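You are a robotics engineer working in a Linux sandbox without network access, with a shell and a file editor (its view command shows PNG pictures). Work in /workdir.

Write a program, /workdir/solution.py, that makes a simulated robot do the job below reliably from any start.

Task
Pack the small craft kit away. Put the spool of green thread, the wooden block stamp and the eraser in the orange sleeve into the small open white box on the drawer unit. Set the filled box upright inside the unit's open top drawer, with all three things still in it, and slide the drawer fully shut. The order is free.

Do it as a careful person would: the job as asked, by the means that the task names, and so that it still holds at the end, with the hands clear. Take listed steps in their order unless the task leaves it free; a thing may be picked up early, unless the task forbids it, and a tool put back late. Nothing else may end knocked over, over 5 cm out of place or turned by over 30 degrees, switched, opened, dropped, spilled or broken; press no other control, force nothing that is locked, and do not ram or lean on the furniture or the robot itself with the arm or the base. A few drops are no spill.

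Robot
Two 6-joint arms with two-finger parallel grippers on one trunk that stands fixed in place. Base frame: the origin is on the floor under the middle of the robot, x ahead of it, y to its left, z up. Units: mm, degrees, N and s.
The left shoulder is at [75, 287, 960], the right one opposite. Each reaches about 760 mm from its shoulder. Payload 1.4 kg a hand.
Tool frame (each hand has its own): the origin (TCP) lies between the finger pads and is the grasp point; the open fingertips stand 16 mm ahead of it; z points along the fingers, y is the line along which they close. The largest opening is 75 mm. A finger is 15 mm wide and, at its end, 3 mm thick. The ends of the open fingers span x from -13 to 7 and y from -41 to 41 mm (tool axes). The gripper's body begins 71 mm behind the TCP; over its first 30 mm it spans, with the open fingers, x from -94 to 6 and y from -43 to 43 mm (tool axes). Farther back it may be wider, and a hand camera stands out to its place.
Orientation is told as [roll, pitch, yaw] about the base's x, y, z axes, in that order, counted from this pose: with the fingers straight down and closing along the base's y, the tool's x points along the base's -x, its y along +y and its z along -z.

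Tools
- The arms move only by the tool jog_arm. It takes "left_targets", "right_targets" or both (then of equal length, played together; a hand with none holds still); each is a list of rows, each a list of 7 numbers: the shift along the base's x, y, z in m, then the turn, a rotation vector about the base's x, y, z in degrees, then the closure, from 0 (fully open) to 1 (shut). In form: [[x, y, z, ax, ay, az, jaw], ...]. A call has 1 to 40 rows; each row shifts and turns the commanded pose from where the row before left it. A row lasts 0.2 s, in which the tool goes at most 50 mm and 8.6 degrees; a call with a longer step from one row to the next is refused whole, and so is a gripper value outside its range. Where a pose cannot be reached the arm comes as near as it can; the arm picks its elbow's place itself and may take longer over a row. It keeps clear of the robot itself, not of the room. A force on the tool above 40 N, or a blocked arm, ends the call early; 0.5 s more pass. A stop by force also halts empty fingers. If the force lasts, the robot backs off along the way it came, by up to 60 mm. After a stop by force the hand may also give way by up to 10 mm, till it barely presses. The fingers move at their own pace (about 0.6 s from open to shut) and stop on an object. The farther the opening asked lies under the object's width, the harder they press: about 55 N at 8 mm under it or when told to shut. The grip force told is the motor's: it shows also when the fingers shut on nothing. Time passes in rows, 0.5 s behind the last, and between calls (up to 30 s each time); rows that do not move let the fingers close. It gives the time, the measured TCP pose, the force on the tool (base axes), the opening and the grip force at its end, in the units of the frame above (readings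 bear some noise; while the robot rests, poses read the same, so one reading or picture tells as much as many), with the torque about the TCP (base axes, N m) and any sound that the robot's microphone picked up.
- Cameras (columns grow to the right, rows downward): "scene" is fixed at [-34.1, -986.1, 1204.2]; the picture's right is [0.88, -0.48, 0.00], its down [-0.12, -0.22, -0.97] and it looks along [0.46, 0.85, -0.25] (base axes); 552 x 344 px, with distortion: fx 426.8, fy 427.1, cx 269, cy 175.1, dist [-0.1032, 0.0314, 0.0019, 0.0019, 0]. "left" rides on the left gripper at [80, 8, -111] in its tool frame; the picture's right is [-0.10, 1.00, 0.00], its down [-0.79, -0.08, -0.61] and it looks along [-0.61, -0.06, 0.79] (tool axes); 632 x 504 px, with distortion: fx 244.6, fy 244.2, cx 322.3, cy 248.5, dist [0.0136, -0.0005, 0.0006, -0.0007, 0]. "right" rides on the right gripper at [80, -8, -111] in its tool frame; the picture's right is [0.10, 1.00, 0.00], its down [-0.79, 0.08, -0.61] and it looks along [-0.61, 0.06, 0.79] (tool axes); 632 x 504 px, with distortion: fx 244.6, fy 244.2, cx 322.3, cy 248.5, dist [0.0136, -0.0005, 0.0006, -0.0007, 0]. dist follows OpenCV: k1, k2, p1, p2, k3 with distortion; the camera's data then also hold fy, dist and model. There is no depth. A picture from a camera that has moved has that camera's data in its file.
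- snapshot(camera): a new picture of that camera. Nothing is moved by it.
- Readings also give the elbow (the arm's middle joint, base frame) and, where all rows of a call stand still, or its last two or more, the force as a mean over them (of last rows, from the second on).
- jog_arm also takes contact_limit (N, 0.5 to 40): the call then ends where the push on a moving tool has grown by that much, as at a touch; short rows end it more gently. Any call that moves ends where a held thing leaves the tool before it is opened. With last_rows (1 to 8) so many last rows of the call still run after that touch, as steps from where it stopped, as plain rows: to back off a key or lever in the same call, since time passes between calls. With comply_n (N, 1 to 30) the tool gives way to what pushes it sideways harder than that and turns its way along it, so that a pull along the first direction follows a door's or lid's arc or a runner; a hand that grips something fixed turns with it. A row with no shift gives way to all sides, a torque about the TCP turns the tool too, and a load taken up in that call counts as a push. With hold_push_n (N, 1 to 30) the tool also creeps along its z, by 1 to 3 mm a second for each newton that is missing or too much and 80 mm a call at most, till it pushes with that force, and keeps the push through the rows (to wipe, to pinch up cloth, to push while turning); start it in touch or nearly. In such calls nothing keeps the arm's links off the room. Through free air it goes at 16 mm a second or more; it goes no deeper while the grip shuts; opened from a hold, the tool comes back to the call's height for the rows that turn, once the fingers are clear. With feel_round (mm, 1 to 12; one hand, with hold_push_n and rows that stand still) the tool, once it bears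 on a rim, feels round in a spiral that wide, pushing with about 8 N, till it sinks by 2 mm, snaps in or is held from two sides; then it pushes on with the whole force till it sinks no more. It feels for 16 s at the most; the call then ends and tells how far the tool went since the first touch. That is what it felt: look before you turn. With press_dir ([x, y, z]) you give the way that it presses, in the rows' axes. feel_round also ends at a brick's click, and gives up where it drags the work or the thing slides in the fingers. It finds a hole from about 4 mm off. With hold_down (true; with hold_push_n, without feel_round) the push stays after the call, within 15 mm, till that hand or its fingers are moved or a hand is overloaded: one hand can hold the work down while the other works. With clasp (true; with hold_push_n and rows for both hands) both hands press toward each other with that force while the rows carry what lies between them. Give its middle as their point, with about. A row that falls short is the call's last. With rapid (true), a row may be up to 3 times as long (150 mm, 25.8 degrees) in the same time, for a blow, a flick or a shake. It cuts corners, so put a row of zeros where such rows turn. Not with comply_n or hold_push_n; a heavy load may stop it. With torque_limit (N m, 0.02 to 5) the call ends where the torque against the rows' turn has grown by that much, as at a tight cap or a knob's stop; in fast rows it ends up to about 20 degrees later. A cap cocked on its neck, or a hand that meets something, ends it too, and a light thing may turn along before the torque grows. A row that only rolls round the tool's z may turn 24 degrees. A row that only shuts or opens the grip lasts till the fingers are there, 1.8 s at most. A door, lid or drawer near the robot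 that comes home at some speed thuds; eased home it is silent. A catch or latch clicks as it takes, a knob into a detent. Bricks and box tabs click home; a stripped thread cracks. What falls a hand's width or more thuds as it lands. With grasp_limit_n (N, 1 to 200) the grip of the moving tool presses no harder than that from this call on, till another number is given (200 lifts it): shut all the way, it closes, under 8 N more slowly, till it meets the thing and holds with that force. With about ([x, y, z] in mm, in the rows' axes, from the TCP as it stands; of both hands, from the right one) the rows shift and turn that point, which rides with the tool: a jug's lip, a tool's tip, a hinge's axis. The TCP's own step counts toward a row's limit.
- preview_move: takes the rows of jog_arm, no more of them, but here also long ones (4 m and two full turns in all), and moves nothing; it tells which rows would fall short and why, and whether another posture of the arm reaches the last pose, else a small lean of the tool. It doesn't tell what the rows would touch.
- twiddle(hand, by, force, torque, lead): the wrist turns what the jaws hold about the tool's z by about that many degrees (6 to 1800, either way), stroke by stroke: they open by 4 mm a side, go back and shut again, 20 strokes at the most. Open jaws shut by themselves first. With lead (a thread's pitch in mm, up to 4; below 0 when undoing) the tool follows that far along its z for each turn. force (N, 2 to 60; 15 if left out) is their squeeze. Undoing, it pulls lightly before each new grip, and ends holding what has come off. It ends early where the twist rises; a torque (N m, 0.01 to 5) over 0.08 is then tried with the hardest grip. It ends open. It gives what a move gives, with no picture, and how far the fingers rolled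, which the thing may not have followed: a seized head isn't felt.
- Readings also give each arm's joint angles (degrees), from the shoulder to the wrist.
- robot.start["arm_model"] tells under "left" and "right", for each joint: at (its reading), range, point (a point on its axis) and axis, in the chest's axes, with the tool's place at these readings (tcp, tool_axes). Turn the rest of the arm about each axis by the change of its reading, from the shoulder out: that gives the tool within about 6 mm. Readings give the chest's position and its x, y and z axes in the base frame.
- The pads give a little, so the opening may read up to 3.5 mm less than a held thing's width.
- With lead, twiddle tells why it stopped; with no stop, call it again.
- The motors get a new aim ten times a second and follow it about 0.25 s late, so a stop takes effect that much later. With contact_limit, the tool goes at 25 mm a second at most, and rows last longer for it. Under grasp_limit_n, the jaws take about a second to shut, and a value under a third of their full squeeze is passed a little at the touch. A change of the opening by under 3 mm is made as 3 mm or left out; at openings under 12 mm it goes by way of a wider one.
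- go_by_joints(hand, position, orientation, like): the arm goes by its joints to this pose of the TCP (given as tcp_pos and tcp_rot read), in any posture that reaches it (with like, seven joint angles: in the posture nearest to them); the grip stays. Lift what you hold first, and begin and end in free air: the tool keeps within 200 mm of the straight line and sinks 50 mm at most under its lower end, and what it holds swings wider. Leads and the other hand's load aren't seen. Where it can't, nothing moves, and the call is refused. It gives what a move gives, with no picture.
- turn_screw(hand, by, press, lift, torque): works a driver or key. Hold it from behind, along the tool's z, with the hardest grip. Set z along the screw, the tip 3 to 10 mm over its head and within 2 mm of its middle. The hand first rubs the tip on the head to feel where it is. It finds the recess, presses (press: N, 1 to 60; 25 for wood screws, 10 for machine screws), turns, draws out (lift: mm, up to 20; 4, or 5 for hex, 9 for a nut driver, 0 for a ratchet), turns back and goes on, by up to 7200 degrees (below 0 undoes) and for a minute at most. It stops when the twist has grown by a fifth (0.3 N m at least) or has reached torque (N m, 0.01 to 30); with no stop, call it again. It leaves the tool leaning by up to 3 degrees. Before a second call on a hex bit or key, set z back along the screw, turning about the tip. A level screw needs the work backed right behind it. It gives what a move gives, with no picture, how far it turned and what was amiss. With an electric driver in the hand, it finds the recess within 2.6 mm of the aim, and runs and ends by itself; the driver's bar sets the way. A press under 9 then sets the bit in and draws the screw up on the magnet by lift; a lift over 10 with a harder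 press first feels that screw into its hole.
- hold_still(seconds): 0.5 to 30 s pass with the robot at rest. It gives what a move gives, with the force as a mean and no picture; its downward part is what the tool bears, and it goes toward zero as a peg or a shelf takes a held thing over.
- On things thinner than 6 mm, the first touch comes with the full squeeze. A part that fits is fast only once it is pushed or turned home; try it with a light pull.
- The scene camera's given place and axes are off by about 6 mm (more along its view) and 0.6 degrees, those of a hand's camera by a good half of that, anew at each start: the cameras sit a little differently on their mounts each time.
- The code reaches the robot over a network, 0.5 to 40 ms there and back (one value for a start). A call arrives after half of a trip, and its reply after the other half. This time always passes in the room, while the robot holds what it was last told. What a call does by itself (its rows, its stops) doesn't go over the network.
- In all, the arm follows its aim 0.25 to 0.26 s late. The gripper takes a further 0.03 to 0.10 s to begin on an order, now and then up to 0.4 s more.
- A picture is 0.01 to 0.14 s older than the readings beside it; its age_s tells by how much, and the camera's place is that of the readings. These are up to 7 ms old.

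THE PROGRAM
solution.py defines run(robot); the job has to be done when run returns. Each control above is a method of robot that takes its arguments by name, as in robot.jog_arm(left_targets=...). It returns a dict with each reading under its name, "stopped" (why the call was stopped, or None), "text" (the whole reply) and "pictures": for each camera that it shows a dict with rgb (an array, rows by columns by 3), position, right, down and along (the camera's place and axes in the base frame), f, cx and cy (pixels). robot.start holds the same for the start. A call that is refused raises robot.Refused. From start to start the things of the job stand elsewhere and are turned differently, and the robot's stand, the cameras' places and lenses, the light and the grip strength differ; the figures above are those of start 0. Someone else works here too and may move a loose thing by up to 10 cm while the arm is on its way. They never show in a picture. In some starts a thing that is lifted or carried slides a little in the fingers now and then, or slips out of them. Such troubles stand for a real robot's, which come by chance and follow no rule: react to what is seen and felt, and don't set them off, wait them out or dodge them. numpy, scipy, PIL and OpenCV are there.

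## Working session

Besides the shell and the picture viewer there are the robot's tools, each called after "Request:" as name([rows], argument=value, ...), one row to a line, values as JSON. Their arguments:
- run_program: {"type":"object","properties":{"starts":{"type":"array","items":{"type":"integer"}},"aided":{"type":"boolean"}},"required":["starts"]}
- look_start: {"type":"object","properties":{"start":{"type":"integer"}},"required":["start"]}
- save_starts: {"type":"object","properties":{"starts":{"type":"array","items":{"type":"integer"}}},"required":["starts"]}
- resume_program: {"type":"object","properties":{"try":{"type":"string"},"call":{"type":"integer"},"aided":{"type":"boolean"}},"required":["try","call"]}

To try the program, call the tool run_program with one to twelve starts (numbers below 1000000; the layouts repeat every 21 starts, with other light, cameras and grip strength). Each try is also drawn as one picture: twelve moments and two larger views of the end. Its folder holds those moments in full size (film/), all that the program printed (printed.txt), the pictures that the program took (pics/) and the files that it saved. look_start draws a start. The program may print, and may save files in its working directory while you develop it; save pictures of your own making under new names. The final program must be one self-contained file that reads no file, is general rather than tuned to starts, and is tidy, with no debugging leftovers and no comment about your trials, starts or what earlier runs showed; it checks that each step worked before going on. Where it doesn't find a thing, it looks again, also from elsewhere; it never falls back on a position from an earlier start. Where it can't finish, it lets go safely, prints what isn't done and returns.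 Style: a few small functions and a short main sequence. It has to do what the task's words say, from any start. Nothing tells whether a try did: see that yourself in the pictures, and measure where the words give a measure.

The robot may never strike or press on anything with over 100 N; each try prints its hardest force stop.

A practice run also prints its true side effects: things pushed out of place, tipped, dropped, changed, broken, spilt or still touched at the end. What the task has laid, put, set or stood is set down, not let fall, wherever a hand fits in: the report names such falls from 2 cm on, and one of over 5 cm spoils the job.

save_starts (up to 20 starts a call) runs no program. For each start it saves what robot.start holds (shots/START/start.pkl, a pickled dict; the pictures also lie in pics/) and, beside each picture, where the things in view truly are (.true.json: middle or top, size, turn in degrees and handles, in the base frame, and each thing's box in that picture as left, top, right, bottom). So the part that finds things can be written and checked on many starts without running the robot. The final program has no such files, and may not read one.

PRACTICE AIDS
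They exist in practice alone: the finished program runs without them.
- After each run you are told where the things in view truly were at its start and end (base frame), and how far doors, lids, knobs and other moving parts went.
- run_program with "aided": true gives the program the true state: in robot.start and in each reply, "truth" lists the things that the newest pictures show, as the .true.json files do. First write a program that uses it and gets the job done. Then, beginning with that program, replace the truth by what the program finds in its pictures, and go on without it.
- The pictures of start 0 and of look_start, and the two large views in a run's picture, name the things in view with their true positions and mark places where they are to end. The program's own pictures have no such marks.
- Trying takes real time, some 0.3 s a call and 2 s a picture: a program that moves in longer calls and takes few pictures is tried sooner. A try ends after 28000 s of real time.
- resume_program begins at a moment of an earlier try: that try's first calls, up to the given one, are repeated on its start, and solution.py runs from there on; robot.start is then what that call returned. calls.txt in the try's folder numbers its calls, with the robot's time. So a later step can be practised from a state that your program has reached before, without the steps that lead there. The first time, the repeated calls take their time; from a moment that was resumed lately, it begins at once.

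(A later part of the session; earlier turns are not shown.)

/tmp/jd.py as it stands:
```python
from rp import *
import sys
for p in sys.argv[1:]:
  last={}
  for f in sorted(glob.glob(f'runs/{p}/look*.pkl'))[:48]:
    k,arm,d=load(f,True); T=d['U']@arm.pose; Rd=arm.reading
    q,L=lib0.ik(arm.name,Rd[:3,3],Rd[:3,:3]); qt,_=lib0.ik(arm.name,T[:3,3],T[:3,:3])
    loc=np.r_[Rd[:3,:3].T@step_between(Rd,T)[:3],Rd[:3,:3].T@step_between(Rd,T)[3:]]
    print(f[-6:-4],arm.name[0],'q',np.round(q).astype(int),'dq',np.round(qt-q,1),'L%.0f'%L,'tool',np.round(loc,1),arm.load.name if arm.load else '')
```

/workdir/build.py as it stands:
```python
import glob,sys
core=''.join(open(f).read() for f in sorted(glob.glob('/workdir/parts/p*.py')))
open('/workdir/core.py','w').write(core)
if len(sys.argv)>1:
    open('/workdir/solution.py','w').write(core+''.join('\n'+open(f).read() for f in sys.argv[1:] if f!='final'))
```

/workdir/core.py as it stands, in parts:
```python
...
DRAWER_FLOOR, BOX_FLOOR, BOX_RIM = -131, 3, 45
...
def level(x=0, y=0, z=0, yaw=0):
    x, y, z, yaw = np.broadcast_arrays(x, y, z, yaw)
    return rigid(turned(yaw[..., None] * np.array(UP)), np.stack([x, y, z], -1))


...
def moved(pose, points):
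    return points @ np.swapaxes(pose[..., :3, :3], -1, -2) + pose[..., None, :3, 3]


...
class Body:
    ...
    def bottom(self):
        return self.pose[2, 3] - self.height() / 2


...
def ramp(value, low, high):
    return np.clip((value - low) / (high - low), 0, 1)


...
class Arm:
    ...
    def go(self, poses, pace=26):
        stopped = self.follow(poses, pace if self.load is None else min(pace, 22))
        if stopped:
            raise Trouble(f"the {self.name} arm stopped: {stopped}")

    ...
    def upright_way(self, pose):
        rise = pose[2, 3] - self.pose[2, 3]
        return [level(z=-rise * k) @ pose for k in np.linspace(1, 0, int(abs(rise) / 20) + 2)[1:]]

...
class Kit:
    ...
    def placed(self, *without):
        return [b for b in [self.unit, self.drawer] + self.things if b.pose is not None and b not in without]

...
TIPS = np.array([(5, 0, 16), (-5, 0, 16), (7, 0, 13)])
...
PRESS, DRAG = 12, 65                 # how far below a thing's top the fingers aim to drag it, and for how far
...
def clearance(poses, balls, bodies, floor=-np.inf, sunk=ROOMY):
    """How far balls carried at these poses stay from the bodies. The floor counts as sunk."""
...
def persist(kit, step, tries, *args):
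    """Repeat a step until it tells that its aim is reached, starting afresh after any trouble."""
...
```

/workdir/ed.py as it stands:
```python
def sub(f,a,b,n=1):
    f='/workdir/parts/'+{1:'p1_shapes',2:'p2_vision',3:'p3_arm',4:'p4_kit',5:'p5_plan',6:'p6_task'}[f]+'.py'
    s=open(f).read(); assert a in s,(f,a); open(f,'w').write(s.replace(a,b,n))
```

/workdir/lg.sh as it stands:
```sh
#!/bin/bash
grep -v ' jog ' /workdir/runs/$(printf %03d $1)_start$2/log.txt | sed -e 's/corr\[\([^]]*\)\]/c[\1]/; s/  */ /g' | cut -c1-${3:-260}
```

```bash
cd /workdir && ./lg.sh 32 4 230 | awk '/DRAG stamp/{c=9} c&&c--' | cut -c1-260
```

```text
[ 260| 236] DRAG stamp
[ 276| 249] LOOK 22 r (196,-110,69 t62 h-41) c[ 0.4 -0.9 -2.3 -0.1 -0. -0.2] box-[0 -1 0](122,33,22 y52)e(1,3,0 y0) sta+[8 10 10](196,-110,14 y102)e(1,-0,0 y0) era-[0 -1 0](185,118,6 y164)e(0,3,0 y0) spo+[8 8 5](231,-124,22 y93)e(
[ 279| 251] lower to (195,-110,52 t62 h-41) left [ 0.4 -1.8 -0.4 -0.2 -0. -0.4]
[ 280| 253] LOOK 23 r (195,-108,52 t62 h-40) c[ 0.1 -0.1 -0.2 -0. -0.1 -0. ] box-[3 2 1](122,33,22 y52)e(1,3,0 y0) sta+[8 9 9](196,-111,14 y102)e(1,-1,0 y0) era-[0 -1 0](185,118,6 y164)e(0,3,0 y0) spo-[6 9 1](231,-124,22 y93)e(2,-
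[ 282| 255] lower to (195,-110,38 t62 h-41) left [ 0.4 0.1 0.6 0.2 -0.2 0.1]
[ 303| 271] LOOK 24 r (61,-142,147 t39 h13) c[-3.6 -0.8 4.5 -0. 0.2 0. ] box+[8 7 8](124,32,22 y52)e(3,2,0 y0) sta+[7 10 10](196,-112,14 y103)e(2,-1,0 y1) era-[0 -1 0](185,118,6 y164)e(0,3,0 y0) spo+[8 9 8](232,-124,22 y93)e(3,-0,
[ 303| 272] DRAG stamp
[ 314| 280] LOOK 25 r (200,-109,67 t61 h-41) c[ 3.4 0.8 -4.9 0.1 -0.1 0.1] box-[1 -0 1](124,32,22 y52)e(3,2,0 y0) sta+[8 10 10](195,-111,14 y103)e(1,-0,0 y1) era-[0 -1 0](185,118,6 y164)e(0,3,0 y0) spo+[8 8 5](231,-124,22 y93)e(2,
[ 318| 282] lower to (197,-109,52 t62 h-41) left [ 0.9 3.4 9.5 0.3 -1. 0.5]
[ 321| 285] LOOK 26 r (198,-108,53 t63 h-41) c[ 0.4 2.3 -0.1 0.1 -0.2 0.1] box-[3 2 1](124,32,22 y52)e(3,2,0 y0) sta+[8 10 10](195,-112,14 y103)e(1,-1,0 y1) era-[0 -1 0](185,118,6 y164)e(0,3,0 y0) spo-[6 8 1](231,-124,22 y93)e(2,-
[ 325| 289] lower to (197,-110,38 t62 h-41) left [-0.9 0.9 3.4 -0.1 -0.1 -0.1]
[ 346| 309] LOOK 27 r (61,-144,150 t40 h13) c[-1.3 -2.8 7.2 -0. 0.1 -0.2] box+[8 7 8](125,32,22 y52)e(4,2,0 y0) sta+[8 9 10](195,-112,14 y103)e(2,-1,0 y1) era-[0 -1 0](185,118,6 y164)e(0,3,0 y0) spo+[8 9 7](231,-124,22 y93)e(2,-0,
[ 346| 309] DRAG stamp
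[ 357| 317] LOOK 28 r (198,-109,67 t62 h-41) c[ 2.8 1. -3.7 -0. -0.4 0.1] box-[2 1 1](125,32,22 y52)e(4,2,0 y0) sta+[8 10 10](194,-111,14 y103)e(1,-0,0 y1) era-[0 -1 0](185,118,6 y164)e(0,3,0 y0) spo+[8 8 5](231,-124,22 y93)e(2,-0
[ 360| 319] lower to (196,-110,52 t62 h-41) left [ 0.8 -0.6 1.6 0.1 -0.1 -0.1]
[ 361| 321] LOOK 29 r (195,-109,50 t62 h-41) c[-0. 0.2 0.4 0. -0. -0. ] box-[2 1 1](125,32,22 y52)e(4,2,0 y0) sta+[8 10 9](194,-111,14 y103)e(1,-0,0 y1) era-[0 -1 0](185,118,6 y164)e(0,3,0 y0) spo-[7 8 2](231,-124,22 y93)e(2,-0,0 
[ 362| 322] lower to (196,-110,38 t62 h-41) left [-1. 1. -0.8 0.1 0. 0.3]
[ 384| 341] LOOK 30 r (60,-144,148 t39 h13) c[-2.3 -0.9 3.7 0.1 0.1 -0. ] box+[8 7 8](124,32,22 y51)e(3,2,0 y-1) sta+[8 9 10](192,-112,14 y103)e(2,-1,0 y1) era-[0 -1 0](185,118,6 y164)e(0,3,0 y0) spo+[8 9 8](231,-124,22 y93)e(2,-0
[ 384| 341] DRAG stamp
[ 394| 349] LOOK 31 r (198,-109,69 t62 h-41) c[ 1.9 1.5 -4.2 -0.2 -0.1 -0.1] box-[4 3 0](124,32,22 y51)e(3,2,0 y-1) sta+[8 10 10](192,-111,14 y103)e(2,-0,0 y1) era-[0 -1 0](185,118,6 y164)e(0,3,0 y0) spo+[7 8 6](231,-125,22 y93)e(
[ 397| 351] lower to (196,-109,52 t62 h-41) left [ 1.4 -0.6 2.7 0.1 -0.4 -0. ]
[ 398| 353] LOOK 32 r (195,-108,49 t62 h-41) c[0. 0.1 0.5 0. 0. 0. ] box-[3 2 1](124,32,22 y51)e(3,2,0 y-1) sta+[8 10 9](192,-111,14 y103)e(2,-0,0 y1) era-[0 -1 0](185,118,6 y164)e(0,3,0 y0) spo-[7 8 2](231,-125,22 y93)e(2,-1,0 y0
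[ 403| 357] lower to (196,-109,38 t62 h-41) left [-0.5 -1.2 1.7 0.1 0.1 0.3]
[ 424| 377] LOOK 33 r (56,-143,147 t40 h13) c[-3.9 -0.8 4.3 0. 0.1 0. ] box+[8 7 8](124,32,22 y52)e(3,2,0 y-0) sta+[8 9 10](180,-115,14 y103)e(1,-1,1 y0) era-[0 -1 0](185,118,6 y164)e(0,3,0 y0) spo+[8 9 8](231,-124,22 y93)e(2,-0,0
[ 424| 377] DRAG spool
[ 435| 385] LOOK 34 r (231,-120,81 t71 h-45) c[ 4. 0.6 -4.8 0.1 -0.1 0.3] box-[0 -1 0](124,32,22 y52)e(3,2,0 y-0) sta+[7 9 10](180,-114,14 y102)e(1,-0,1 y-1) era-[0 -1 0](185,118,6 y164)e(0,3,0 y0) spo+[7 9 10](231,-125,22 y93)e(2
[ 439| 388] lower to (228,-123,65 t71 h-45) left [ 1.7 0.9 8.8 0.1 -0.9 -0.2]
[ 810| 693] DRAG stamp
[ 822| 701] LOOK 70 r (178,-94,66 t56 h65) c[ 3.8 0.3 -8.1 -0.1 0.5 -0.3] box-[0 -1 0](-110,46,-108 y104)e(1,3,1 y-1) sta+[9 10 7](148,-103,13 y42)e(3,-1,0 y-1) era-[0 -1 0](-114,64,-122 y94)e(0,1,-1 y2) spo+[7 9 10](153,-140,22 y
[ 826| 703] lower to (174,-97,53 t56 h65) left [-0.9 0.1 -2.4 0. 0.3 -0.1]
[ 827| 705] LOOK 71 r (175,-97,55 t56 h65) c[ 0. -0.9 -0.3 0.1 -0.1 0.1] box-[0 -1 0](-110,46,-108 y104)e(1,3,1 y-1) sta+[9 10 6](148,-104,13 y42)e(3,-2,0 y-1) era-[0 -1 0](-114,64,-122 y94)e(0,1,-1 y2) spo+[8 9 10](153,-140,22 y1
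[ 829| 706] lower to (174,-97,39 t56 h65) left [ 0.3 -0.9 0.3 -0.2 0.1 0.2]
[ 849| 718] LOOK 72 r (22,-132,153 t35 h15) c[-6.3 1.3 2.1 0.7 -0.1 0.8] box-[0 -1 0](-110,46,-108 y104)e(1,3,1 y-1) sta+[8 10 10](118,-112,14 y40)e(-0,-1,0 y-1) era-[0 -1 0](-114,64,-122 y94)e(0,1,-1 y2) spo+[8 9 9](151,-139,22 y
[ 849| 719] CARRY stamp in_box right from (103,-121,16 t40 h12) w32 gap75 g-6 to (-109,43,-100 t40 h104) v-7 c10
[ 854| 722] LOOK 73 r (104,-120,80 t40 h12) c[-0.5 0.2 0. -0.1 0.2 0.1] box-[0 -1 0](-110,46,-108 y104)e(1,3,1 y-1) sta+[8 10 10](118,-112,14 y40)e(0,-1,0 y-1) era-[0 -1 0](-114,64,-122 y94)e(0,1,-1 y2) spo+[8 9 9](151,-139,22 y13
[ 856| 723] lower to (104,-121,41 t40 h12) left [ 0.5 0.8 -0.9 -0.1 -0.3 0.1]
```

```bash
cd /workdir && grep -n -B12 -A6 '#138' runs/032_start49/log.txt | sed 's/  */ /g' | cut -c1-250; grep -B8 -A3 '#78 ' runs/027_start217/log.txt | sed 's/  */ /g' | cut -c1-220;  grep -B8 -A3 '#94 ' runs/027_start259/log.txt | sed 's/  */ /g' | cut -c1-220; grep -B8 -A3 '#61 ' runs/027_start235/log.txt | sed 's/  */ /g' | cut -c1-220
```

```text
121-[ 244| 229] #127 jog r n1 d[ -0.4 1.5 -12.2] r1 -> [698.8 -42.8 809.7] F[-4.6 -0.9 2.5] gap 2.2 
122-[ 244| 229] lower to (65,-16,34 t66 h1) left [-0.8 -0.9 -1.9 -0.4 0.5 0.1]
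123-[ 245| 230] #128 jog r n3 d[0. 0. 0.] r0 -> [699.8 -42.2 810.9] F[0.2 0. 0.2] gap 30.2 
124-[ 246| 231] #129 jog r n5 d[ 2.4 1.3 102.3] r1 -> [703.5 -41.5 894.9] F[-1.2 -1.3 -2.6] gap 30.2 
125-[ 248| 233] LOOK 21 r (70,-14,120 t67 h1) corr[-0.9 -0.1 -0.7 -0.4 -0. 0.5] box+[8 7 6](74,35,23 y179)e(3,1,1 y-3) sta+[9 10 9](133,-108,14 y153)e(0,0,0 y-0) era+[7 8 5](135,174,6 y170)e(2,1,-0 y0) spo+[6 9 3](105,-190,21 y11)e(2,-2,0 y0) dr-240
126-[ 248| 235] CARRY stamp nearer right from (116,-102,13 t65 h1) w32 gap75 g-11 to (24,-99,13 t65 h-30) v-30 c9
127-[ 252| 238] #132 jog r n3 d[0. 0. 0.] r0 -> [703.8 -41.2 897.1] F[ 1.2 0.8 -1.2] gap 74.9 
128-[ 254| 240] #133 jog r n6 d[ 45.1 -89.8 -30.3] r3 -> [ 747.9 -129.6 883.2] F[-15. -4. 0.] gap 74.9 
129-[ 255| 242] LOOK 22 r (114,-104,111 t66 h1) corr[-0.9 -2.7 2.5 0.1 -0.4 -0.1] box+[7 6 3](74,36,23 y0)e(3,2,1 y-2) sta+[7 9 8](134,-109,14 y153)e(1,-1,0 y0) era-[0 -1 0](135,174,6 y170)e(2,1,-0 y0) spo+[7 9 6](105,-190,21 y11)e(2,-2,0 y0) dr-240
130-[ 257| 243] #136 jog r n3 d[ 0.7 2. -6.7] r2 -> [ 751.5 -128.4 880. ] F[-15.8 -4.8 0.2] gap 74.9 
131-[ 259| 244] #137 jog r n8 d[ -1. -2.5 -71.4] r1 -> [ 750.2 -129.8 812.2] F[-12.2 -4.3 3.2] gap 74.9 
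132-[ 259| 244] lower to (117,-103,38 t65 h1) left [ 0.6 0.6 -2. -0.1 -0.1 -0.1]
133:[ 261| 245] #138 jog r n2 d[ 1.3 2.9 -23. ] r1 -> [ 749.8 -127.9 785.9] F[-3.3 -0.8 -0.2] gap 74.9 stopped in row 2 (right hand): the force on the tool passed its limit at 40 N (the readings are from after the stop); the commanded pose is now the
134-[ 261| 245] lower to (117,-103,13 t65 h1) left [ 1. -1.3 -0.7 0.2 -0.4 0. ]
135-[ 261| 245] PRINT Starting afresh: the right arm stopped: stopped in row 2 (right hand): the force on the tool passed its limit at 40 N (the readings are from after the stop); the commanded pose is now the measured one
136-[ 262| 246] #139 jog r n7 d[ 0.9 0.3 116.7] r1 -> [ 750.6 -128.2 891.2] F[ 4.5 0.9 -1.6] gap 74.9 
137-[ 265| 248] #140 jog r n12 d[-138.3 92.9 35.9] r33 -> [615.6 -39.3 931.2] F[11.7 6.3 1.8] gap 74.9 
138-[ 266| 252] LOOK 23 r (-17,-13,156 t45 h26) corr[ 2. 2. -2.9 1.1 0. -0.4] box+[8 7 9](71,35,23 y2)e(0,1,1 y-0) sta+[8 10 10](134,-108,14 y153)e(1,-0,0 y-0) era+[8 10 10](135,175,6 y170)e(2,2,-0 y0) spo+[7 9 5](104,-190,21 y8)e(1,-2,0 y0) dr-240
139-[ 272| 256] #143 jog r n10 d[ 31.2 -195.6 -1.6] r19 -> [ 643.6 -229.1 943.2] F[-7.2 -1.1 -1.1] gap 74.9 
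[ 125| 138] LOOK 12 l (-58,83,200 t45 h-27) corr[-13.7 -2.1 3.5 0.9 -1.4 -0.7] box-[0 -1 0](-136,45,-109 y90)e(-3,-3,0 y1) sta+[8 10 10](42,115,14 y32)e(1,0,1 y-0) era+[9 9 6](53,189,6 y4)e(1,1,-0 y0) spo+[7 9 10](105,-1
[ 129| 139] #71 jog l n3 d[0. 0. 0.] r0 -> [572.8 51.3 975.8] F[-6.3 2.9 -1.9] gap 50.1 
[ 132| 141] #72 jog l n12 d[ 105.7 113. -106.9] r36 -> [677.8 160.5 868.7] F[3.8 0.1 1.1] gap 50.1 
[ 133| 145] LOOK 13 l (44,191,94 t60 h4) corr[-3. -0.2 1. 0.3 0.5 -0.2] box-[0 -1 0](-136,45,-109 y90)e(-3,-3,0 y1) sta+[7 10 10](42,114,14 y32)e(1,-1,1 y-0) era+[7 9 10](55,189,6 y5)e(3,1,-0 y1) spo-[0 -1 0](105,-190,22
[ 135| 146] #75 jog l n1 d[ 1.7 -5.5 -2.5] r0 -> [680.2 158.3 866. ] F[-7.6 3. -0.2] gap 50.1 
[ 136| 146] #76 jog l n6 d[ 2. 3.1 -54.2] r1 -> [684.2 158.9 818.7] F[-5. 1.2 3.6] gap 50.1 
[ 137| 147] #77 jog l n1 d[-2.5 -3.4 -5. ] r0 -> [681.5 157.6 812.4] F[-7.7 2.7 1.9] gap 50.1 
[ 137| 147] lower to (49,188,38 t60 h5) left [ 1.1 0.7 1.1 -0. 0.1 -0.2]
[ 138| 147] #78 jog l n2 d[ 3.9 2.1 -20.8] r1 -> [680.5 159. 792.1] F[ 1.8 -1.2 0.4] gap 50.1 stopped in row 2 (left hand): the force on the tool passed its limit at 40 N (the readings are from after the stop); the comma
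[ 138| 147] lower to (49,188,13 t60 h5) left [ 2. -0.7 -3.6 -0. -0.6 -0. ]
[ 138| 147] PRINT Starting afresh: the left arm stopped: stopped in row 2 (left hand): the force on the tool passed its limit at 40 N (the readings are from after the stop); the commanded pose is now the measured one
[ 140| 148] #79 jog l n5 d[ 0.9 -0.3 97.9] r1 -> [681.1 158.1 874.7] F[ 0.3 -0.3 -2.5] gap 50.1 
[ 140| 155] CARRY eraser nearer left from (47,190,13 t60 h5) w22 gap50 g-1 to (35,3,13 t60 h-30) v-14 c10
[ 151| 159] #87 jog r n26 d[-364.4 -349. 117.8] r71 -> [ 300.4 -276.6 1019.4] F[1.1 0.3 1. ] gap 55.1 
[ 152| 159] #88 jog l n3 d[0. 0. 0.] r0 -> [ 297.9 276.2 1015.3] F[ 0.5 0.2 -1. ] gap 50.0 
[ 157| 161] #89 jog l n22 d[ 384.1 -118. -151.2] r59 -> [679.5 160.1 869.1] F[-4. 0.2 0.9] gap 50.0 
[ 158| 165] LOOK 15 l (47,195,93 t59 h5) corr[-1.1 4.3 1.4 0.7 0.7 0.3] box-[0 -1 0](-136,60,-108 y90)e(-3,-3,1 y1) sta+[8 10 10](38,107,14 y29)e(1,1,1 y-1) era+[7 9 10](54,190,6 y4)e(2,2,0 y0) spo-[0 -1 0](106,-190,22 y
[ 160| 165] #92 jog l n1 d[ 0.9 -6.9 11.5] r3 -> [681.8 155.1 870.5] F[ 7. -1.3 -0.7] gap 50.0 
[ 162| 166] #93 jog l n6 d[ -3.9 2.3 -70.7] r2 -> [681.1 155. 817.2] F[ 0.3 -0.7 2.7] gap 50.0 
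[ 162| 166] lower to (48,190,38 t60 h4) left [-0.5 -0. -2.7 -0. 0.2 -0.2]
[ 163| 166] #94 jog l n2 d[ 1.3 1.5 -25.9] r1 -> [679.5 155.7 792.2] F[ 3.5 -1.8 0.6] gap 50.0 stopped in row 2 (left hand): the force on the tool passed its limit at 40 N (the readings are from after the stop); the comm
[ 163| 166] lower to (48,190,13 t60 h4) left [ 1.1 -0.8 -2.7 0. -0.5 0.1]
[ 163| 166] PRINT Starting afresh: the left arm stopped: stopped in row 2 (left hand): the force on the tool passed its limit at 40 N (the readings are from after the stop); the commanded pose is now the measured one
[ 164| 167] #95 jog l n5 d[ 1.9 -0.6 100.5] r1 -> [679. 156.8 878.4] F[-0.4 0.2 -2.7] gap 50.0 
[ 103| 107] #53 jog r n7 d[ 26.8 -24.5 -10.3] r25 -> [ 608. -177.9 857.4] F[-13. -4. -0.6] gap 75.0 
[ 104| 107] #54 jog r n1 d[ 3.9 -0.9 0.6] r1 -> [ 613.4 -176.8 858. ] F[-9.5 -3.3 -1. ] gap 75.0 
[ 105| 111] LOOK 9 r (30,-149,74 t35 h-51) corr[-5.8 2.6 -3.5 0.2 -0. 0.3] box-[0 -1 0](-111,45,-108 y119)e(1,3,1 y-0) sta+[9 10 10](36,-148,14 y100)e(1,-1,1 y0) era-[0 -1 0](150,128,6 y169)e(1,2,0 y0) spo+[8 9 8](130,-1
[ 107| 111] #57 jog r n1 d[-0.3 -7. 13.8] r0 -> [ 613.1 -186.8 865.6] F[ 9.2 4.1 -1.3] gap 75.0 
[ 108| 112] #58 jog r n3 d[ 7.9 6.2 -39.2] r1 -> [ 620.2 -183.6 828.4] F[-4.1 -1.5 1.2] gap 75.0 
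[ 108| 112] #59 jog r n1 d[ -5.2 -0.8 -14.4] r2 -> [ 616.7 -183.8 818.8] F[-3.2 -0.7 0.6] gap 75.0 
[ 108| 112] lower to (36,-156,41 t35 h-52) left [ 1.8 0.3 6.5 0.1 -0.5 0. ]
[ 109| 112] #60 jog r n1 d[ 3.6 -1.2 13.2] r1 -> [ 619.4 -183.4 829.8] F[-9.7 -3.5 0.5] gap 75.0 
[ 110| 113] #61 jog r n2 d[ -2.6 1. -38.9] r1 -> [ 617.9 -183.9 802.4] F[9.5 4. 1.6] gap 75.0 stopped in row 2 (right hand): the force on the tool passed its limit at 40 N (the readings are from after the stop); the comm
[ 110| 113] lower to (36,-156,16 t35 h-52) left [ 0.6 0.4 -2.1 -0.1 -0.1 -0. ]
[ 110| 113] PRINT Starting afresh: the right arm stopped: stopped in row 2 (right hand): the force on the tool passed its limit at 40 N (the readings are from after the stop); the commanded pose is now the measured one
[ 112| 113] #62 jog r n4 d[-5.8 -2.3 84.8] r1 -> [ 611.4 -186.7 888. ] F[-5.1 -1.8 0.4] gap 75.0 
```

```bash
cd /workdir && cat jd.py; cat sim_plan.py
```

```text
import pickle,numpy as np,sys
from core import *
np.set_printoptions(precision=2,suppress=True,linewidth=220)
class R: pass
def load(d):
    out=[]
    with open(d+'/jogs.pkl','rb') as f:
        while True:
            try: out.append(pickle.load(f))
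            except EOFError: return out
def jac(arm,q):
    T=arm.reading_at(q); return np.array([step_between(T,arm.reading_at(q+.01*e))/.01 for e in np.eye(6)]).T   # mm/deg, deg/deg
def track(d,name):
    L=load(d); r=R(); r.start=L[0][3]; arm=Arm(r,name,np.eye(4)); cmd=arm.reading.copy(); out=[]
    for n,k,kw,rep in L[1:]:
        arm.take(rep); rows=kw.get(name+'_targets')
        if k=='jog_arm' and rows is None: continue
        if rows is not None:
            for row in rows: cmd=nudged(cmd,np.r_[np.array(row[:3])*1000,row[3:6]])
        if rep.get('stopped') and rows is not None: cmd=arm.reading.copy()
        q,Ln=arm.joints(arm.reading); qc,Lc=arm.joints(cmd); J=jac(arm,q)
        tau=(J[:3].T@np.array(rep[name+'_contact_force'])/1000*57.296+J[3:].T@np.array(rep[name+'_ft_torque']))
        out.append(dict(n=n,k=k,q=q,qc=qc,L=Ln,Lc=Lc,tau=tau,pos=arm.reading[:3,3].copy(),cmd=cmd.copy(),reading=arm.reading.copy(),rows=rows,qr=rep[name+'_joint angles'],stopped=rep.get('stopped'),gap=arm.gap))
    return arm,out
if __name__=='__main__':
    arm,o=track(sys.argv[1],sys.argv[2]); last=None
    for e in o:
        if int(sys.argv[3])<=e['n']<=int(sys.argv[4]): print(e['n'],e['k'][:3],e['pos'].round(0),'L%.0f Lc%.0f'%(e['L'],e['Lc']),'dq',(e['q']-last)[1:4].round(1),'lag',(e['qc']-e['q'])[1:4],'tau',e['tau'][1:4])
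        last=e['q']
from dv import *
import sys, core
class R: pass
def true_kit(s):
    r=R(); r.start=start(s); th=truth(s); U=true_unit(th); k=Kit(r); base=inverse(U)
    k.arms=[Arm(r,n,base) for n in('left','right')]
    k.room=[Body("robot", Shape(1, [(-200, -430, 0), (164, 430, 922)]), base),Body("desk and wall", Shape(1, [(-300, -900, -780), (600, -215, -15)],[(-300, -900, -780), (600, -275, 120)],[(-400, 400, -780), (600, 900, 900)]), np.eye(4))]
    k.drawer.pose=level(-240)
    for b in k.things:
        b.pose=true_pose(th,b.name,U); b.pose[2,3]=b.size[2]/2
    return k
def tl(T): return int(round(np.degrees(np.arccos(-T[2,2]))))
OUT=[]
def do(k,b,m,where):
    tag=where.__name__[-6:]; g=m.grasp; pose=m.place; fl=pose[2,3]-b.height(pose)/2; drop=(m.tool@g.grip-pose)[2,3]
    loc=(inverse(k.box.pose)@pose)[:2,3] if where is in_box else pose[:2,3]
    OUT.append(f'{b.name[:3]}>{tag[-3:]}[{g.arm.name[0]}{tl(g.tool)} w{g.width:.0f} g{g.value:.0f} c{m.clear:.0f}'+(f' +{drop:.0f}' if drop>1 else '')+(' st' if where is in_box and fl>8 else '')+f' {loc[0]:.0f},{loc[1]:.0f}]')
    k.shift(b,pose)
def dr(k,b):
    p=best_drag(k,b)
    if p is None: return False
    OUT.append('DRAG-'+b.name[:3]); k.shift(b,level(*p[2])@b.pose); return True
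core.carry=do; core.drag=dr; core.take_turn=core.look_at=core.survey=lambda *a:None
def simulate(k):
    OUT.clear(); f=[]
    try:
        for i in range(20):
            try:
                if core.pack(k,f): break
            except Trouble as t:
                if str(t)!='moved': raise
        else: OUT.append('LOOP')
    except Trouble as t: OUT.append('FAIL '+str(t))
    return ' '.join(OUT)
if __name__=='__main__':
  for s in [int(a) for a in sys.argv[1:]] or range(21):
    t=time.time(); print(s,simulate(true_kit(s)),f'{time.time()-t:.0f}s',flush=True)
```

```bash
cd /workdir && cp -r parts /tmp/parts_r32 && python - <<'E'
from ed import sub
sub(4,"floors = [(level(210), 205, 190),","floors = [(level(210), 212, 203),")
sub(3,"self.go(self.upright_way(pose), 15)","self.go(self.upright_way(pose), 9)")
sub(5,"""        tools[:, 2, 3] += np.maximum(thing.bottom() + .5 - moved(tools, TIPS)[..., 2].min(1), 0)
""","""        lowest = thing.bottom() + .5 + 2 * ramp(tilt, 35, 60)
        tools[:, 2, 3] += np.maximum(lowest - moved(tools, TIPS)[..., 2].min(1), 0)
""")
sub(5,"""    clear = np.min([clearance(level(*-way * outward) @ poses[keep], balls, kit.placed(thing) + kit.room, 0, 5)
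                    for way in np.linspace(0, DRAG, 4)], 0)
    if is_box:
        clear = np.minimum(clear, clearance(poses[keep], balls, [thing]))
""","""    clear = clearance(poses[keep], balls, [thing] * is_box)
    for along in [level(*-way * outward) @ poses[keep] for way in np.linspace(0, DRAG, 4)]:
        pressed = level(z=-PRESS * (not is_box)) @ along
        clear = np.min([clear, clearance(along, balls, [kit.unit, kit.drawer] + kit.room, 0, 5),
                        clearance(pressed, balls, kit.placed(thing, kit.unit, kit.drawer)) - 5], 0)
""")
sub(6,"""    views = [((130, 0, 0), 330, 38), ((200, 110, 0), 260, 40), ((200, -110, 0), 260, 40), ((60, 120, 0), 240, 25),
             ((60, -120, 0), 240, 25), ((-110, 0, DRAWER_FLOOR), 330, 5), ((300, 0, 0), 300, 50)]
""","""    views = [((130, 0, 0), 330, 38), ((-110, 0, DRAWER_FLOOR), 330, 5), ((200, 110, 0), 260, 40),
             ((200, -110, 0), 260, 40), ((60, 120, 0), 240, 25), ((60, -120, 0), 240, 25), ((300, 0, 0), 300, 50)]
""")
sub(6,"persist(kit, pack, 26, [])","persist(kit, pack, 30, [])")
E
python build.py debug.py && time python sim_plan.py
```

```text
0 box>rer[l60 w3 g-8 c11 73,85] spo>box[r55 w28 g-1 c4 -30,-24] sta>box[l35 w32 g-1 c8 18,0] era>box[l55 w22 g-1 c11 st 22,0] box>wer[l30 w3 g0 c27 -88,-30] 7s
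1 box>rer[l55 w3 g-2 c28 73,17] spo>box[r60 w28 g-1 c8 24,-6] sta>rer[l65 w32 g-7 c12 40,130] box>rer[l55 w3 g-1 c15 73,-17] sta>box[l40 w32 g-1 c7 -30,-0] era>box[l60 w22 g-2 c7 st -26,-0] box>wer[l50 w3 g-1 c14 -124,-45] 9s
2 spo>box[l55 w28 g-1 c8 -30,-24] sta>box[l25 w32 g0 c9 24,0] era>box[l25 w22 g0 c9 st 20,0] box>wer[l25 w3 g0 c11 -124,60] 4s
3 sta>rer[r50 w32 g-4 c11 40,-152] DRAG-spo spo>box[r60 w28 g-6 c10 30,18] sta>box[r40 w32 g-0 c7 -24,6] era>box[l60 w22 g-1 c9 st -23,2] box>wer[l40 w3 g-0 c12 -112,-45] 6s
4 box>rer[r50 w3 g-1 c27 73,0] sta>box[r45 w32 g-6 c5 24,0] spo>box[r55 w28 g-1 c9 -36,6] era>box[l50 w22 g-4 c10 st 28,0] box>wer[r45 w3 g-0 c24 -88,60] 6s
5 sta>box[l40 w32 g-1 c7 -24,-12] spo>box[l30 w28 g0 c9 30,6] era>box[l40 w22 g-0 c10 st -20,-11] box>wer[l35 w3 g-0 c16 -112,-30] 4s
6 era>box[l10 w62 g-6 c8 0,24] spo>box[l50 w28 g-1 c10 -12,-24] sta>box[l30 w54 g-4 c10 st -4,24] box>wer[l25 w3 g0 c12 -112,-15] 4s
7 box>rer[r60 w3 g-3 c28 73,34] sta>rer[r65 w32 g-2 c9 40,-109] era>rer[l45 w22 g-0 c10 40,152] box>wer[l55 w3 g-3 c17 -112,-45] spo>rer[r55 w28 g-1 c17 40,-22] sta>rer[r55 w32 g-2 c11 40,-152] sta>box[r40 w32 g-3 c4 +6 30,-6] era>box[l45 w22 g-0 c10 26,-6] spo>rer[r50 w28 g-1 c25 40,-152] spo>box[r35 w28 g-2 c3 -30,24] 18s
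8 sta>box[r40 w32 g-1 c7 24,-0] spo>box[r55 w28 g-1 c10 -36,0] era>box[r45 w22 g-0 c10 st 24,-0] box>wer[r40 w3 g-0 c16 -112,30] 5s
9 box>rer[r55 w3 g-4 c18 73,34] spo>box[r40 w28 g-0 c9 -36,-6] sta>box[r25 w32 g-2 c9 24,0] era>box[r55 w22 g-2 c11 st 20,0] box>wer[r35 w3 g-0 c16 -112,45] 9s
10 era>box[l25 w22 g0 c9 24,0] spo>box[l55 w28 g-1 c10 -24,-18] sta>box[l30 w32 g0 c9 st 23,4] box>wer[l25 w3 g0 c10 -124,0] 5s
11 box>rer[r35 w3 g-0 c27 73,0] box>wer[r30 w3 g0 c13 -124,45] DRAG-spo sta>box[r35 w32 g-1 c8 24,0] spo>box[r45 w28 g-1 c11 -36,0] era>rer[l50 w22 g-1 c11 40,152] era>box[l25 w22 g0 c9 20,0] 11s
12 DRAG-box DRAG-spo box>rer[l60 w3 g-3 c9 133,51] sta>rer[r60 w32 g-1 c12 40,-22] era>rer[l40 w62 g-6 c10 40,152] spo>rer[r55 w28 g-1 c13 40,87] box>wer[l55 w3 g-4 c10 -112,-45] sta>box[l45 w32 g-1 c6 24,-0] era>box[l35 w22 g-2 c10 24,-0] spo>box[l35 w28 g-0 c9 -30,6] 19s
13 box>rer[r40 w3 g-0 c27 73,34] sta>box[r40 w32 g-0 c9 12,-6] spo>box[r55 w28 g-2 c8 -36,0] era>rer[l50 w62 g-6 c11 40,152] era>box[r45 w22 g-2 c10 st 12,-6] box>wer[r35 w3 g-0 c26 -136,60] 5s
14 spo>box[l50 w28 g-1 c9 30,6] sta>box[l25 w32 g0 c9 -24,0] era>box[l25 w22 g0 c9 st -24,0] box>wer[l25 w3 g0 c12 -112,-15] 4s
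15 spo>box[l30 w28 g0 c11 -36,-6] sta>box[l25 w32 g0 c9 24,0] era>box[l25 w22 g0 c9 st 24,0] box>wer[l25 w3 g0 c11 -124,60] 4s
16 DRAG-spo box>wer[l30 w3 g0 c16 -100,-60] sta>rer[r30 w54 g-4 c10 40,-152] sta>box[r15 w32 g-5 c7 -24,0] era>rer[l50 w62 g-6 c11 40,-130] spo>box[r45 w28 g-1 c8 36,6] era>box[r25 w22 g0 c9 -24,0] 12s
17 box>rer[l25 w3 g0 c27 73,0] box>wer[r25 w3 g0 c12 -112,30] sta>box[r25 w32 g-5 c9 24,-6] era>rer[l45 w62 g-6 c10 40,130] spo>box[r55 w28 g-1 c7 -36,6] era>box[l25 w22 g0 c9 20,-5] 9s
18 sta>box[l50 w32 g-4 c4 24,-12] era>box[l50 w22 g-2 c11 st 20,-11] spo>box[r45 w28 g-1 c5 -30,12] box>wer[l45 w3 g-0 c14 -112,-30] 4s
19 spo>box[l40 w28 g-0 c10 30,6] sta>box[l30 w32 g0 c6 -24,-0] era>box[l30 w22 g0 c10 st -23,-4] box>wer[l35 w3 g-0 c9 -112,-30] 5s
20 box>rer[r55 w3 g-1 c16 73,0] spo>box[r55 w28 g-1 c7 36,6] sta>box[r25 w32 g0 c9 -24,-0] era>box[l40 w22 g-0 c10 st -20,-0] box>wer[r25 w3 g0 c26 -136,45] 8s
real	2m36.754s
user	2m36.245s
sys	0m0.790s
```

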